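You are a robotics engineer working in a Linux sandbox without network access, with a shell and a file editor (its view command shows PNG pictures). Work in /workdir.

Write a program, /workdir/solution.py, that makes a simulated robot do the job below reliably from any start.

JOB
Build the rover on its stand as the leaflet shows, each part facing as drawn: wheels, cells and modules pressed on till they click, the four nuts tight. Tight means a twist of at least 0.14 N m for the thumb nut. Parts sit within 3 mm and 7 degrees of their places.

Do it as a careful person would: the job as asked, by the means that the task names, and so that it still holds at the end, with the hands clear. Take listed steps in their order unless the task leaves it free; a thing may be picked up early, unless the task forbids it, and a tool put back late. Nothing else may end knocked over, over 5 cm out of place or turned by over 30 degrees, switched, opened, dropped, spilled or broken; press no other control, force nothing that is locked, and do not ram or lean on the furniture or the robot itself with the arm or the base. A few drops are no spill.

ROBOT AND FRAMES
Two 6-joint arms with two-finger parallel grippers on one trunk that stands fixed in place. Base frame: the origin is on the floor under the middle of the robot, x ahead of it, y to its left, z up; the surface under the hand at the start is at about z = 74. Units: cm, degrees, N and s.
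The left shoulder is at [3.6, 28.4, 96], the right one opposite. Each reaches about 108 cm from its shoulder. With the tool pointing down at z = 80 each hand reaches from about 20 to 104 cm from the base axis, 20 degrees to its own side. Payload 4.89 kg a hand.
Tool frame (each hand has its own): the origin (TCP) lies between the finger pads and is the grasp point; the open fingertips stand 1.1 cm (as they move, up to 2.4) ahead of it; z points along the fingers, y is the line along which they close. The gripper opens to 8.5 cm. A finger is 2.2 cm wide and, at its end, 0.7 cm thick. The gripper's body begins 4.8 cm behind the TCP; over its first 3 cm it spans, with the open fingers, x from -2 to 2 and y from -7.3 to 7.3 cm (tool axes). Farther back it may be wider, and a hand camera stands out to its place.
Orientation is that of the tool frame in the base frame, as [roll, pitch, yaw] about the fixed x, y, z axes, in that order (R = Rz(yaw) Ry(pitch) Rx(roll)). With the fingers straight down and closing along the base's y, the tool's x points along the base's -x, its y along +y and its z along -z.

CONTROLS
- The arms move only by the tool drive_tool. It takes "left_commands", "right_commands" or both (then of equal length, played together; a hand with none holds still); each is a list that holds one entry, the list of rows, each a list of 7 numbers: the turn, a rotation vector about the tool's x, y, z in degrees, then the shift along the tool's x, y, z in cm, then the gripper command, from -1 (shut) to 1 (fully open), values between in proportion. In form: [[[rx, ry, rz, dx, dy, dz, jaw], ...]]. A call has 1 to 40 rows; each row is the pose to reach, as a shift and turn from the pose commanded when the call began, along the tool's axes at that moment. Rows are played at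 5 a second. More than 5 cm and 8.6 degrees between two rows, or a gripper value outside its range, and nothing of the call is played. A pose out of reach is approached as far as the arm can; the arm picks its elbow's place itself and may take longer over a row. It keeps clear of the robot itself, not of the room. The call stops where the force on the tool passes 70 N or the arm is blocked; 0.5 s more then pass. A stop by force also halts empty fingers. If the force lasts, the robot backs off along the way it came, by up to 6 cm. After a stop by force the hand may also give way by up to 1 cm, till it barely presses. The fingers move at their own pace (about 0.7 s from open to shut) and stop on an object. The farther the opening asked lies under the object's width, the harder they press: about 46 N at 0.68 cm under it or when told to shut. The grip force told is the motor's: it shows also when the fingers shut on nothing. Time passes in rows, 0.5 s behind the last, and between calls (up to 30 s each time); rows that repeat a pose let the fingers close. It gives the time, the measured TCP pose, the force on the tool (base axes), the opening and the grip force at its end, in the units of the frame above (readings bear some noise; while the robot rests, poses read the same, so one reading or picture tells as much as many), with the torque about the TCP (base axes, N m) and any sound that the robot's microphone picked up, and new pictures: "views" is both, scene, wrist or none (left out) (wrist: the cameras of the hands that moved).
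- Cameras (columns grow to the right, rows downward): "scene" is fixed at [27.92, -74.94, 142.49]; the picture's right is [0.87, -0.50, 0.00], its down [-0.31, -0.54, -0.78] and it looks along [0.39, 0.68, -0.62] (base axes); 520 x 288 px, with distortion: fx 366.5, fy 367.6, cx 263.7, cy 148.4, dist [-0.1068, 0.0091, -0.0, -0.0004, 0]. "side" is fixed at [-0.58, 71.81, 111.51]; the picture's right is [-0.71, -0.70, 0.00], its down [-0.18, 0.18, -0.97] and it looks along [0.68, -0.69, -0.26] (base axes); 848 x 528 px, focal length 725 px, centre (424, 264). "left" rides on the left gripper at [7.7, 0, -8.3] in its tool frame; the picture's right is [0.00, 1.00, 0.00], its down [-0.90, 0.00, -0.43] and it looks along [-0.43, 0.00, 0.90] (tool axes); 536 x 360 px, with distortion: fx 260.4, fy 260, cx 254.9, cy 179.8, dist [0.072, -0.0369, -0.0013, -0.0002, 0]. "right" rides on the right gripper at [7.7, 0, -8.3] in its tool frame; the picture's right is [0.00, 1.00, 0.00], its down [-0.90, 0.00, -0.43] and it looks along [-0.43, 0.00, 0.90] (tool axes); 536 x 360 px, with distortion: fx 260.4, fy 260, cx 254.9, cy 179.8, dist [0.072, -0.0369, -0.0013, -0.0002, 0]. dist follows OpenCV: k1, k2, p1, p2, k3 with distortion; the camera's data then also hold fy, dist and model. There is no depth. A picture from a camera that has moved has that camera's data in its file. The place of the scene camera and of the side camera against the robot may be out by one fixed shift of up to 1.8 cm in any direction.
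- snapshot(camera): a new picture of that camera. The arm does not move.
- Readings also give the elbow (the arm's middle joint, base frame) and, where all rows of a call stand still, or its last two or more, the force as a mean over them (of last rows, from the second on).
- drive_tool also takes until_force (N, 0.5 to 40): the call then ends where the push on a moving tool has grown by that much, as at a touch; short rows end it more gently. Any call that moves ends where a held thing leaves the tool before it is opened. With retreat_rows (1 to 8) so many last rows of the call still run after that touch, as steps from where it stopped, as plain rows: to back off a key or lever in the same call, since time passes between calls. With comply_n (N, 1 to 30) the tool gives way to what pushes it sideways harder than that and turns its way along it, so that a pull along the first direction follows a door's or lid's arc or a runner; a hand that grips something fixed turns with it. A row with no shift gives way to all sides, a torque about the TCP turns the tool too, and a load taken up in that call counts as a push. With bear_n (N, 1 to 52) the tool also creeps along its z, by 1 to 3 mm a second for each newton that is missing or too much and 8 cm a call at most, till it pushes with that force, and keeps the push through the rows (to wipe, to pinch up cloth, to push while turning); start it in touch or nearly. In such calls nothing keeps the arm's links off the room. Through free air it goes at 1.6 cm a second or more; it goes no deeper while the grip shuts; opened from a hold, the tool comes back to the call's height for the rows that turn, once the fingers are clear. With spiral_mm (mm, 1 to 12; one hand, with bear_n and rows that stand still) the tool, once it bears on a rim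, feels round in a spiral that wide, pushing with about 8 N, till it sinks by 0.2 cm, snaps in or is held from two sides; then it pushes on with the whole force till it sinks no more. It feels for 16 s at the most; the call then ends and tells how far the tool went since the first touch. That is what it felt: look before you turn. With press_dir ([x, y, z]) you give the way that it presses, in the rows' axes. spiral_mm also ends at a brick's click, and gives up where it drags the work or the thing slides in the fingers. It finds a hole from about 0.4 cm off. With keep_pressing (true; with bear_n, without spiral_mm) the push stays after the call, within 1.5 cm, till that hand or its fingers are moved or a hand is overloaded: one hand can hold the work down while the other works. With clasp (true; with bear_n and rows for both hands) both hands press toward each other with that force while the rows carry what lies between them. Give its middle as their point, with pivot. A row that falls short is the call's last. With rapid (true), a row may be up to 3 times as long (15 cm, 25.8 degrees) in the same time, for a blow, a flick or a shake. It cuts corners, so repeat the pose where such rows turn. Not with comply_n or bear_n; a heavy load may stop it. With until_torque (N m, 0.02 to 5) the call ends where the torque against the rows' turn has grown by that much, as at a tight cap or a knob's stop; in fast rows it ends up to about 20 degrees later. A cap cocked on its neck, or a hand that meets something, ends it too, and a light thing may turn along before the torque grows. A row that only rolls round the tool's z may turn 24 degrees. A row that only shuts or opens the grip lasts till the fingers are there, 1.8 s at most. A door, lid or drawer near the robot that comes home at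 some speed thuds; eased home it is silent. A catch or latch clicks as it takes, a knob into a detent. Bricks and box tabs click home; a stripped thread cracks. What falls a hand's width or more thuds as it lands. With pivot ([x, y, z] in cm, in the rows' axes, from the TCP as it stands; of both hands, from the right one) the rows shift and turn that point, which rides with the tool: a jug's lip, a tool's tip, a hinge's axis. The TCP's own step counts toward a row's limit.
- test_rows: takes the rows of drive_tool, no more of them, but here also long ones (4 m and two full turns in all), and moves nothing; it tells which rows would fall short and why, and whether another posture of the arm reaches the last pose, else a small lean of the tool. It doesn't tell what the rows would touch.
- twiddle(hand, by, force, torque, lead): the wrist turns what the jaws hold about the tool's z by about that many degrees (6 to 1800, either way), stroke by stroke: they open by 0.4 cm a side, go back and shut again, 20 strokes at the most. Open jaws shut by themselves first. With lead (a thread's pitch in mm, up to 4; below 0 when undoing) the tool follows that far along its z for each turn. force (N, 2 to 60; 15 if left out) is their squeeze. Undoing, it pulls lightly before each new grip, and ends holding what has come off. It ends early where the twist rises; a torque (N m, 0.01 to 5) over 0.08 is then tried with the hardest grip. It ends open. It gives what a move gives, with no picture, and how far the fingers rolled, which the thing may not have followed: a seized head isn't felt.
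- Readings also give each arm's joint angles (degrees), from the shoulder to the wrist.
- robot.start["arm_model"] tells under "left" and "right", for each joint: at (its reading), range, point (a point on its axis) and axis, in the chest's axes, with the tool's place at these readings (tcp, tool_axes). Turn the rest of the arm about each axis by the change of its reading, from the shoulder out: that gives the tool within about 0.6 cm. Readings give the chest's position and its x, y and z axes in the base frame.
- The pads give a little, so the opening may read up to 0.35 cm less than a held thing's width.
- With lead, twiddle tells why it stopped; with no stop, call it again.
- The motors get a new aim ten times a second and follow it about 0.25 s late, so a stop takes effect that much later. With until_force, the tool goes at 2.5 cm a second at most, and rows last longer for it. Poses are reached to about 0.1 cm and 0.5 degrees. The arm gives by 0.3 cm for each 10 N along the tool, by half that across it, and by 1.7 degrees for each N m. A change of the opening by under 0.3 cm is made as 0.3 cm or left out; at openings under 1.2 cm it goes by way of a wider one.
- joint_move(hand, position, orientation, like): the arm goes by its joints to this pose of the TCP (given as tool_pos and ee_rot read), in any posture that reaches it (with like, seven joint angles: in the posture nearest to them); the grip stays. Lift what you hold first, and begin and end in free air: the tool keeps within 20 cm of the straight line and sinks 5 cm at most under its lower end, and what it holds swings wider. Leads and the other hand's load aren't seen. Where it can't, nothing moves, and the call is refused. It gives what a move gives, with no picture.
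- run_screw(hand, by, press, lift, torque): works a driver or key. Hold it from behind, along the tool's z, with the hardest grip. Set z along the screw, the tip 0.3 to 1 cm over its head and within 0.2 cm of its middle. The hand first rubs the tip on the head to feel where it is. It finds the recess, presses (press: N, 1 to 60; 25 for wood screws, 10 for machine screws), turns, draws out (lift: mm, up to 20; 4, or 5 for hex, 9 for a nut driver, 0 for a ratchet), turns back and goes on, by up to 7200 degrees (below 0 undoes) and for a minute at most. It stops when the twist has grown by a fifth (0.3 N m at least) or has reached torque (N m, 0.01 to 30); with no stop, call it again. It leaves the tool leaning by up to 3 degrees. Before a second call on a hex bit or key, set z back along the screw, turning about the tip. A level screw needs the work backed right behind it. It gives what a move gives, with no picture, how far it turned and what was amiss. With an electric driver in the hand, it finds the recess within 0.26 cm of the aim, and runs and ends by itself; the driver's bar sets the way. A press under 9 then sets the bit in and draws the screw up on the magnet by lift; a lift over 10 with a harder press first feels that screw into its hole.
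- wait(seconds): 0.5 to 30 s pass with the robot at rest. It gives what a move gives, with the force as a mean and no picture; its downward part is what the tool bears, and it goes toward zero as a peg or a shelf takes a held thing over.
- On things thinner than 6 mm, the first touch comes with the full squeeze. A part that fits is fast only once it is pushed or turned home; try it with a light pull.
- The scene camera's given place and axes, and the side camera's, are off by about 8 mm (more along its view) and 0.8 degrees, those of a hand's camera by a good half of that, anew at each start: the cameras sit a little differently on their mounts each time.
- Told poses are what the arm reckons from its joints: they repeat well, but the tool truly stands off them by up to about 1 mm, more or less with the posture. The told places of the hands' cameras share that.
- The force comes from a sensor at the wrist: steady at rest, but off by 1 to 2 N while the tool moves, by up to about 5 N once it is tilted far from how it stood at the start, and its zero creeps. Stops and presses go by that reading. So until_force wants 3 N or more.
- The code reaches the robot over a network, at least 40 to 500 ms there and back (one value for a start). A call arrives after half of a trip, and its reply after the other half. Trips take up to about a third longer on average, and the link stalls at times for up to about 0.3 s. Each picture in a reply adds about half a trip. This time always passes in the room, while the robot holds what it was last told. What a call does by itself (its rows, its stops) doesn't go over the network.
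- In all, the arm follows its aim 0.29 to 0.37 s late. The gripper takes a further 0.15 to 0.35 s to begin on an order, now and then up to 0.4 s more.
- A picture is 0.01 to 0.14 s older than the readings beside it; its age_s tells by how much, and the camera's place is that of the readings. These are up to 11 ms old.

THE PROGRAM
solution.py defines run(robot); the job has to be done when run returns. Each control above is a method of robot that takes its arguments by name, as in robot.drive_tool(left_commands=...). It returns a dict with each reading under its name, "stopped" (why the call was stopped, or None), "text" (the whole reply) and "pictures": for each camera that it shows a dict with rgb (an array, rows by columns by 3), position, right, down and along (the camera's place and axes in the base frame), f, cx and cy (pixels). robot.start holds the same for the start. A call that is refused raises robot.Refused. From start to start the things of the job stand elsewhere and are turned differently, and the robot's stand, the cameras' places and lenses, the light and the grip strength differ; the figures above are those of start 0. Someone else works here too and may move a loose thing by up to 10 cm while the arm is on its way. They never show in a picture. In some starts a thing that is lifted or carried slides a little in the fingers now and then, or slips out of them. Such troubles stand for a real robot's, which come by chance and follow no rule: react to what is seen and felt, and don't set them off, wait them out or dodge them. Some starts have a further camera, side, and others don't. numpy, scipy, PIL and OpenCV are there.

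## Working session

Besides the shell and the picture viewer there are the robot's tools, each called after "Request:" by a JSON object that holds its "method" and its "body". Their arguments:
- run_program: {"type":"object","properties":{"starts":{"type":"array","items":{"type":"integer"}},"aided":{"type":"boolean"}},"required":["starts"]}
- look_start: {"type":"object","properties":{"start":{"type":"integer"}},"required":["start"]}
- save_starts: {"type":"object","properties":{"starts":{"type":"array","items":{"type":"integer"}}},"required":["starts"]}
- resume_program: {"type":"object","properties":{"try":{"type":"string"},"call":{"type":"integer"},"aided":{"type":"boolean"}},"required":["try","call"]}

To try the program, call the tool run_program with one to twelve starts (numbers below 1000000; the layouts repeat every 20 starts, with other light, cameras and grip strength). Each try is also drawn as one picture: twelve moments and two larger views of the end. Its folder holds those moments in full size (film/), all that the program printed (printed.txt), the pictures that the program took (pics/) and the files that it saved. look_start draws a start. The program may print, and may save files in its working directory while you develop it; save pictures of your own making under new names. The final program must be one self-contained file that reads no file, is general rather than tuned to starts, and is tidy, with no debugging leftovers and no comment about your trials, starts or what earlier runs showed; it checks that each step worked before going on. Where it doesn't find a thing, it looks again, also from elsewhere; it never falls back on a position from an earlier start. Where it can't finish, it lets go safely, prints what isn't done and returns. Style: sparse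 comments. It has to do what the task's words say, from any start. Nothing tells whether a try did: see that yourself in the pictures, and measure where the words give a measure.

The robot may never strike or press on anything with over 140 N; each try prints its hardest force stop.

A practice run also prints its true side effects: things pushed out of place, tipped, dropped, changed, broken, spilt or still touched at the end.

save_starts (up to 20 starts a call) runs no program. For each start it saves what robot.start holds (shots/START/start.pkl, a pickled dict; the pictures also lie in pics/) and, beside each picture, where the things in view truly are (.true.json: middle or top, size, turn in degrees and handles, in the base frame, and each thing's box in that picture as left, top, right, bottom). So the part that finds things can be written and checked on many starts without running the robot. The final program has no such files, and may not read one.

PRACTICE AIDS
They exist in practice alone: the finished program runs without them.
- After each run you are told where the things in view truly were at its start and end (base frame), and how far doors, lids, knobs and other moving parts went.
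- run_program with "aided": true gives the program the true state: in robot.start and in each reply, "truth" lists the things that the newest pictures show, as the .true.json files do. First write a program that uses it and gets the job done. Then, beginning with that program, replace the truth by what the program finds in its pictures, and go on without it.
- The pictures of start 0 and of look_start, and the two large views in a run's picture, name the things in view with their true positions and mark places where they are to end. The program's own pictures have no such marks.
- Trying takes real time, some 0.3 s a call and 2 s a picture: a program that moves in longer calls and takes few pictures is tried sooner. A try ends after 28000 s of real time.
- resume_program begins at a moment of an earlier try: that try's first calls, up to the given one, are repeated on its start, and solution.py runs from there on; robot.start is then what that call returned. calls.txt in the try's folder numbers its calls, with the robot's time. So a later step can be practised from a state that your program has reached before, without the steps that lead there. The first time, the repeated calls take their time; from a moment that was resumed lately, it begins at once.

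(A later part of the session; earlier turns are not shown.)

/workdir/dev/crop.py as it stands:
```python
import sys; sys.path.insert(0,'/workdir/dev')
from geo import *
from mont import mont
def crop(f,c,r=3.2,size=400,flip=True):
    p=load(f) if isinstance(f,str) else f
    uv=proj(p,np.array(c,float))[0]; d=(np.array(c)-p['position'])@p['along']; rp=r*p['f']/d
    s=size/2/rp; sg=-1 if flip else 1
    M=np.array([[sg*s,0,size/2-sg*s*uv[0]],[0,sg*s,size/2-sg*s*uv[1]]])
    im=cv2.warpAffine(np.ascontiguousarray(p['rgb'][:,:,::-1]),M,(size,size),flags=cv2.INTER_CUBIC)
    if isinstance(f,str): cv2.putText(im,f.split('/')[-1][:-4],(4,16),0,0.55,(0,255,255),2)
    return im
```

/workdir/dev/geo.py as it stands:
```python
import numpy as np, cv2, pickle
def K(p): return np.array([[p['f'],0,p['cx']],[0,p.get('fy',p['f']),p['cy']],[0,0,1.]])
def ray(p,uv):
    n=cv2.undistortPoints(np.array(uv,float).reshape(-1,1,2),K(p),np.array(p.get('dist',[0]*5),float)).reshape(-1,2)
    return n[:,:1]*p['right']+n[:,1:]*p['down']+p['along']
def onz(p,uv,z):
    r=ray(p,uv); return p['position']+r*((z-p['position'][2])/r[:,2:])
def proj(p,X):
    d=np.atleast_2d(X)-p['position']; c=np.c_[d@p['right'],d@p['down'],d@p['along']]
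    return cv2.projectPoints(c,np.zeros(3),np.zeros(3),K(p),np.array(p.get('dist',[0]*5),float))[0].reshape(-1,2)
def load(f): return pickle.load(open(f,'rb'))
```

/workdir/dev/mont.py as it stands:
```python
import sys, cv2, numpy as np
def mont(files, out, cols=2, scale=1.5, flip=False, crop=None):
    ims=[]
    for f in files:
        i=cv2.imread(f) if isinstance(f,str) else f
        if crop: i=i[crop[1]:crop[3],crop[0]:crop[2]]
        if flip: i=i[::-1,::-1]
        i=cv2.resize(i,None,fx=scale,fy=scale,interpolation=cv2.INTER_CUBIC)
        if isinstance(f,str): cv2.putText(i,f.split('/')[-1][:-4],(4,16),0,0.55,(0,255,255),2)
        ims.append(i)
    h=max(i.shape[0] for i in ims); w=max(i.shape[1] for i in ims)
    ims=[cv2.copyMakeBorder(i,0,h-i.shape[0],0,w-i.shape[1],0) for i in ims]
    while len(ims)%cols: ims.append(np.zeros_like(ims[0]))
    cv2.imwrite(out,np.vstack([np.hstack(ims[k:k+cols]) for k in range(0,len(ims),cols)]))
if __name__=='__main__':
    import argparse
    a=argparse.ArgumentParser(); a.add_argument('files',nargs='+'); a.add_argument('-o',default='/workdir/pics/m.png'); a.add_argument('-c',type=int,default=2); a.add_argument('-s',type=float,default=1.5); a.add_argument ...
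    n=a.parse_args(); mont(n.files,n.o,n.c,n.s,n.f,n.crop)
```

Request:
{"method": "run_program", "body": {"starts": [0]}}

```text
start 0: the program ran to its end; ended at 130 s after 83 calls; force stops 0; side effects: none; picture: runs/004_start0/film.png
truly, at the start (base frame, cm): rover motor middle [58.1, 20.7, 75.2], turned 15.0 degrees; rover motor middle [52.8, -8.2, 75.2], turned 167.0 degrees; deck spacer middle [60.0, 37.2, 75.8], turned -160.0 degrees; deck spacer middle [51.5, 17.1, 75.8], turned -116.0 degrees; deck spacer middle [67.5, 19.6, 75.8], turned 91.0 degrees; deck spacer middle [78.8, 17.1, 75.8], turned 75.0 degrees; rover deck middle [85.9, -32.7, 75.4], turned 103.0 degrees; rover wheel middle [56.2, 31.4, 77.2], turned 0.0 degrees; rover wheel middle [56.2, -15.4, 77.2], turned 180.0 degrees; rover cell middle [69.9, 39.4, 74.9], turned -122.0 degrees; rover cell middle [87.5, 38.0, 74.9], turned 92.0 degrees; thumb nut middle [49.3, -19.0, 74.6], turned 22.0 degrees; thumb nut middle [64.1, -22.8, 74.6], turned -64.0 degrees; thumb nut middle [55.7, 1.8, 74.6], turned -54.0 degrees; thumb nut middle [53.4, -29.0, 74.6], turned -16.0 degrees; control board middle [54.2, 8.2, 75.2], turned -25.0 degrees
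truly, at the end (base frame, cm): rover motor middle [58.1, 20.7, 75.2], turned 15.0 degrees; rover motor middle [52.8, -8.2, 75.2], turned 167.0 degrees; deck spacer middle [60.0, 37.2, 75.8], turned -160.0 degrees; deck spacer middle [51.5, 17.1, 75.8], turned -116.0 degrees; deck spacer middle [67.5, 19.6, 75.8], turned 91.0 degrees; deck spacer middle [78.8, 17.1, 75.8], turned 75.0 degrees; rover deck middle [85.9, -32.7, 75.4], turned 103.0 degrees; rover wheel middle [56.2, 31.4, 77.2], turned 0.0 degrees; rover wheel middle [56.2, -15.4, 77.2], turned 180.0 degrees; rover cell middle [69.9, 39.4, 74.9], turned -122.0 degrees; rover cell middle [87.5, 38.0, 74.9], turned 92.0 degrees; thumb nut middle [49.3, -19.0, 74.6], turned 22.0 degrees; thumb nut middle [64.1, -22.8, 74.6], turned -64.0 degrees; thumb nut middle [55.7, 1.8, 74.6], turned -54.0 degrees; thumb nut middle [53.4, -29.0, 74.6], turned -16.0 degrees; control board middle [54.2, 8.2, 75.2], turned -25.0 degrees
ch00 err [-3.53 -6.06  1.82] t 5.5
ch01 err [ 0.05 -0.01  0.01] t 7.4
ch02 err [-0.07  0.03  0.07] t 9.7
ch03 err [ 0.01 -0.07 -0.07] t 12.2
ch04 err [0.06 0.   0.02] t 14.7
ch05 err [ 0.03  0.01 -0.01] t 17.6
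ch06 err [-0.11  0.01  0.01] t 20.4
ch07 err [ 0.05  0.03 -0.11] t 22.8
ch08 err [-0.01 -0.09  0.13] t 24.8
ch09 err [ 0.07  0.01 -0.06] t 27.0
ch10 err [-0.06 -0.04  0.01] t 29.8
ch11 err [ 0.04  0.01 -0.04] t 33.9
ch12 err [-0.01  0.08  0.04] t 37.7
ch13 err [-0.02 -0.02  0.01] t 40.5
ch14 err [ 0.06 -0.01  0.01] t 43.9
ho0 err [-0.05  0.05 -0.08] t 49.4
ho1 err [0.05 0.03 0.06] t 52.2
ho2 err [ 0.   -0.05 -0.03] t 56.0
le0 err [0.03 0.14 0.05] t 62.2
le1 err [ 0.05  0.09 -0.04] t 64.4
le2 err [-0.01 -0.06 -0.03] t 66.6
le3 err [-0.01  0.05  0.02] t 68.8
le4 err [ 0.13 -5.14  0.02] t 70.8
gs0 err [ 0.08  0.01 -0.04] t 84.2
gs1 err [-0.01 -0.02  0.08] t 88.8
gf0 err [-0.02  0.09 -0.07] t 95.6
gf1 err [ 0.04 -0.11  0.03] t 99.8
gf2 err [-0.01  0.04  0.04] t 104.0
gf3 err [-0.02  0.04 -0.02] t 107.0
gs3 err [-0.03  0.01 -0.01] t 112.3
1 8.53 0.1
0.4 5.9 0.1
-0.2 3.46 0.1
-0.6 1.73 0.1
-1 0.0 34.5
```

```bash
cd /workdir/runs/004_start0; python3 ../../dev/mont.py le0.png le1.png le2.png le3.png -f -s 2.6 -c 2 --crop 110 20 420 260 -o ../../pics/m.png;  python3 ../../dev/mont.py gs1.png gf0.png gf1.png gf2.png gs3.png gf3.png -f -s 1.6 -c 3 --crop 100 0 420 360 -o ../../pics/m2.png
```

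```text
(no output)
```

View /workdir/pics/m.png

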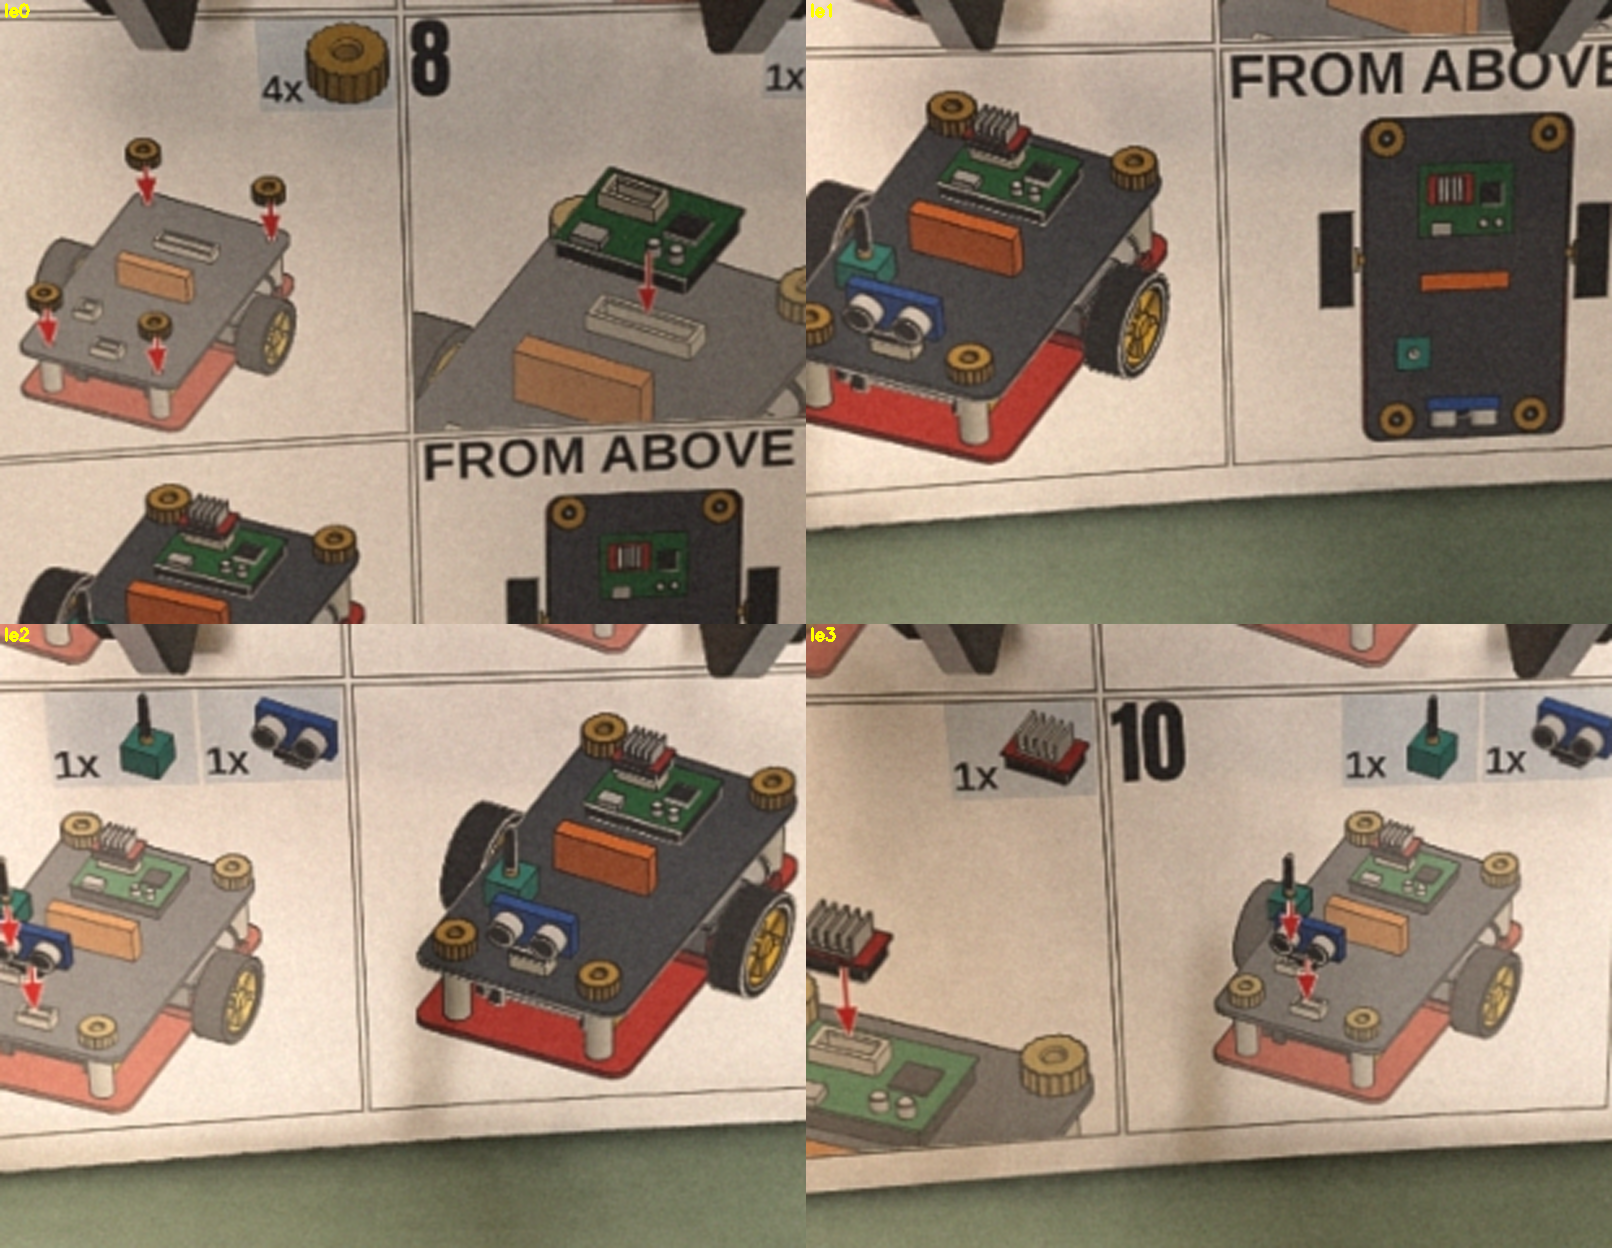

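View /workdir/pics/m2.png

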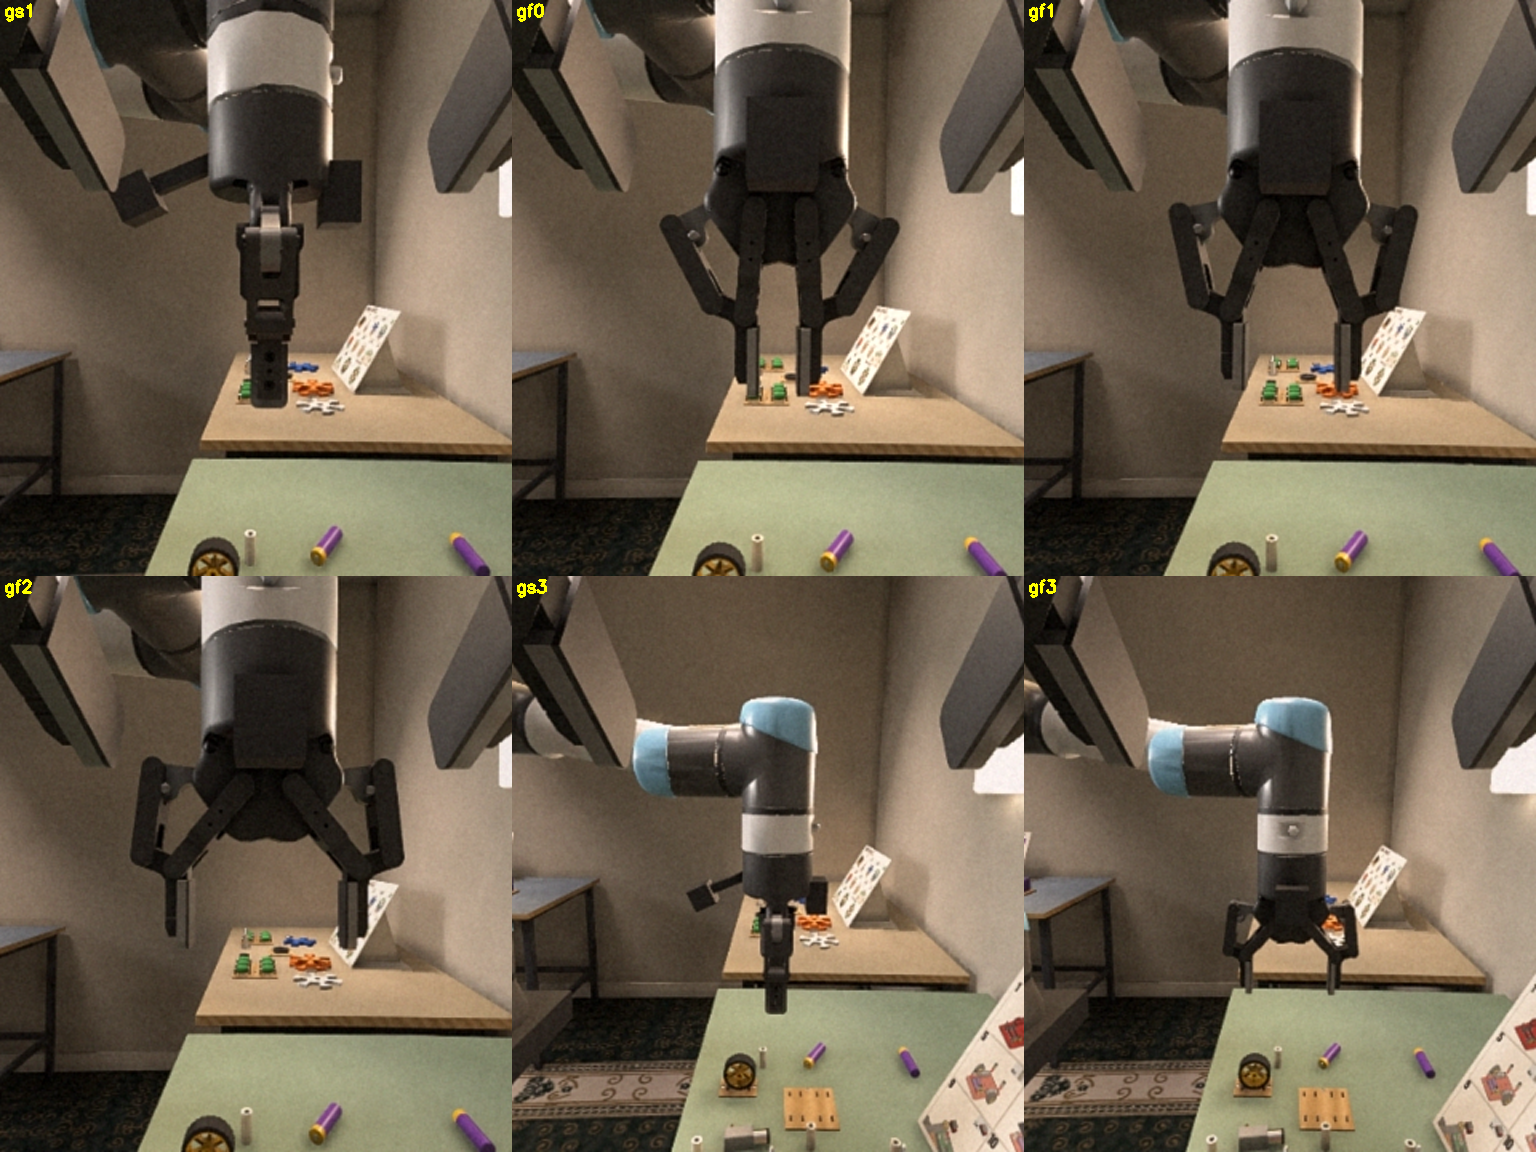

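```bash
cd /workdir
cat > dev/ba.py <<'E'
import sys,glob; sys.path.insert(0,'/workdir/dev')
from geo import *
from scipy.spatial.transform import Rotation as Rot
from scipy.optimize import least_squares
np.set_printoptions(precision=3,suppress=True,linewidth=150)
fs=[f for f in sorted(glob.glob('/workdir/runs/00[34]_start0/*.pkl')) if f.split('/')[-1][:2] not in('gs','gf','fi')]
P=[load(f) for f in fs]
sift=cv2.SIFT_create(contrastThreshold=0.02,enable_precise_upscale=True); F=[]
for p in P:
    m=np.full((360,536),255,np.uint8); m[225:,:180]=0; m[225:,335:]=0
    k,d=sift.detectAndCompute(cv2.cvtColor(p['rgb'],cv2.COLOR_RGB2GRAY),m)
    uv=np.array([q.pt for q in k]); n=cv2.undistortPoints(uv.reshape(-1,1,2),K(p),p['dist']).reshape(-1,2)
    F.append((np.c_[n,np.ones(len(n))],d))
Rs=np.array([np.c_[p['right'],p['down'],p['along']] for p in P]); ps=np.array([p['position'] for p in P])
I,J,A,B=[],[],[],[]
for i in range(len(P)):
    for j in range(i):
        if np.linalg.norm(ps[i]-ps[j])<3: continue
        ms=[a for a,b in cv2.BFMatcher().knnMatch(F[i][1],F[j][1],2) if a.distance<0.65*b.distance]
        for m in ms: I.append(i);J.append(j);A.append(F[i][0][m.queryIdx]);B.append(F[j][0][m.trainIdx])
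I,J,A,B=map(np.array,(I,J,A,B))
def res(x,sel):
    R=Rs@Rot.from_rotvec(x[:3]).as_matrix(); p=ps+Rs@x[3:6]
    s=np.array([1+x[6],1+x[6],1]) if len(x)>6 else 1
    a=np.einsum('nij,nj->ni',R[I[sel]],A[sel]*s); b=np.einsum('nij,nj->ni',R[J[sel]],B[sel]*s); t=p[J[sel]]-p[I[sel]]
    return 260*np.sum(np.cross(a,b)*t,1)/np.sqrt(np.sum(np.cross(a,t)**2,1)+np.sum(np.cross(b,t)**2,1))
sel=np.abs(res(np.zeros(6),slice(None)))<15; print(len(I),sel.sum())
x=np.zeros(6)
for fsc in (3,1,0.4): x=least_squares(res,x,args=(sel,),loss='cauchy',f_scale=fsc).x
r=res(x,sel); print(np.degrees(x[:3]),x[3:],np.median(np.abs(r)))
y=least_squares(res,np.r_[x,0],args=(sel,),loss='cauchy',f_scale=.4).x; print(np.degrees(y[:3]),y[3:],np.median(np.abs(res(y,sel))))
np.save('/workdir/dev/he0r.npy',x)
E
python3 dev/ba.py
```

```text
10496 5491
[ 0.064  0.038 -0.514] [ 0.337 -0.4    0.24 ] 0.2989453100964182
[ 0.055  0.033 -0.515] [ 0.34  -0.403  0.206 -0.002] 0.2989502631191457
```

```bash
cd /workdir; cat >> dev/geo.py <<'E'
from scipy.spatial.transform import Rotation as Rot
def fix(p,x):
    p=dict(p); R=np.c_[p['right'],p['down'],p['along']]; p['position']=p['position']+R@x[3:6]
    R=R@Rot.from_rotvec(x[:3]).as_matrix(); p['right'],p['down'],p['along']=R.T; return p
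def L0(name,run='004'): return fix(load(f'/workdir/runs/{run}_start0/{name}.pkl'),np.load('/workdir/dev/he0r.npy'))
def ortho(p,o,u,v,ur,vr,s=50,gamma=0.75,label=''):
    # plane through o, u to the right, v upward; ticks in cm
    o,u,v=map(lambda a:np.array(a,float),(o,u,v))
    us=np.arange(ur[0],ur[1],1/s); vs=np.arange(vr[1],vr[0],-1/s)
    X=o+us[None,:,None]*u+vs[:,None,None]*v
    d=X-p['position']; a=d@p['right']/(d@p['along']); b=d@p['down']/(d@p['along']); r2=a*a+b*b; k=p['dist']; g=1+k[0]*r2+k[1]*r2*r2
    U=p['f']*(a*g+2*k[2]*a*b+k[3]*(r2+2*a*a))+p['cx']; V=p['fy']*(b*g+k[2]*(r2+2*b*b)+2*k[3]*a*b)+p['cy']
    im=cv2.remap(np.ascontiguousarray(p['rgb'][:,:,::-1]),U.astype('f4'),V.astype('f4'),cv2.INTER_CUBIC)
    im=(255*(im/255.)**gamma).astype(np.uint8)
    for i in range(int(np.ceil(ur[0])),int(np.ceil(ur[1]))):
        x=int(round((i-ur[0])*s)); cv2.putText(im,str(i),(x-6,im.shape[0]-4),0,0.4,(0,255,255),1)
        for j in range(int(np.ceil(vr[0])),int(np.ceil(vr[1]))):
            y=int(round((vr[1]-j)*s)); cv2.drawMarker(im,(x,y),(255,255,0),cv2.MARKER_CROSS,5,1); cv2.putText(im,str(j),(1,y+4),0,0.4,(0,255,255),1)
    cv2.putText(im,label,(20,16),0,0.5,(0,255,255),1)
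    return im
E
python3 - <<'E'
import sys; sys.path.insert(0,'/workdir/dev')
from geo import *
from mont import mont
a=ortho(L0('ch07'),(70,8,76.5),(1,0,0),(0,1,0),(-11,11),(-7,7),40,label='ch07 z76.5')
b=ortho(L0('ch03'),(70,8,76.5),(1,0,0),(0,1,0),(-11,11),(-7,7),40,label='ch03 z76.5')
c=ortho(L0('ch06'),(70,8-4.4,74),(1,0,0),(0,0,1),(-11,11),(-3,11),40,label='ch06 y-4.4')
d=ortho(L0('ch14'),(70,8-4.4,74),(1,0,0),(0,0,1),(-11,11),(-3,11),40,label='ch14 y-4.4')
mont([a,b,c,d],'/workdir/pics/m.png',2,1)
E
```

```text
(no output)
```

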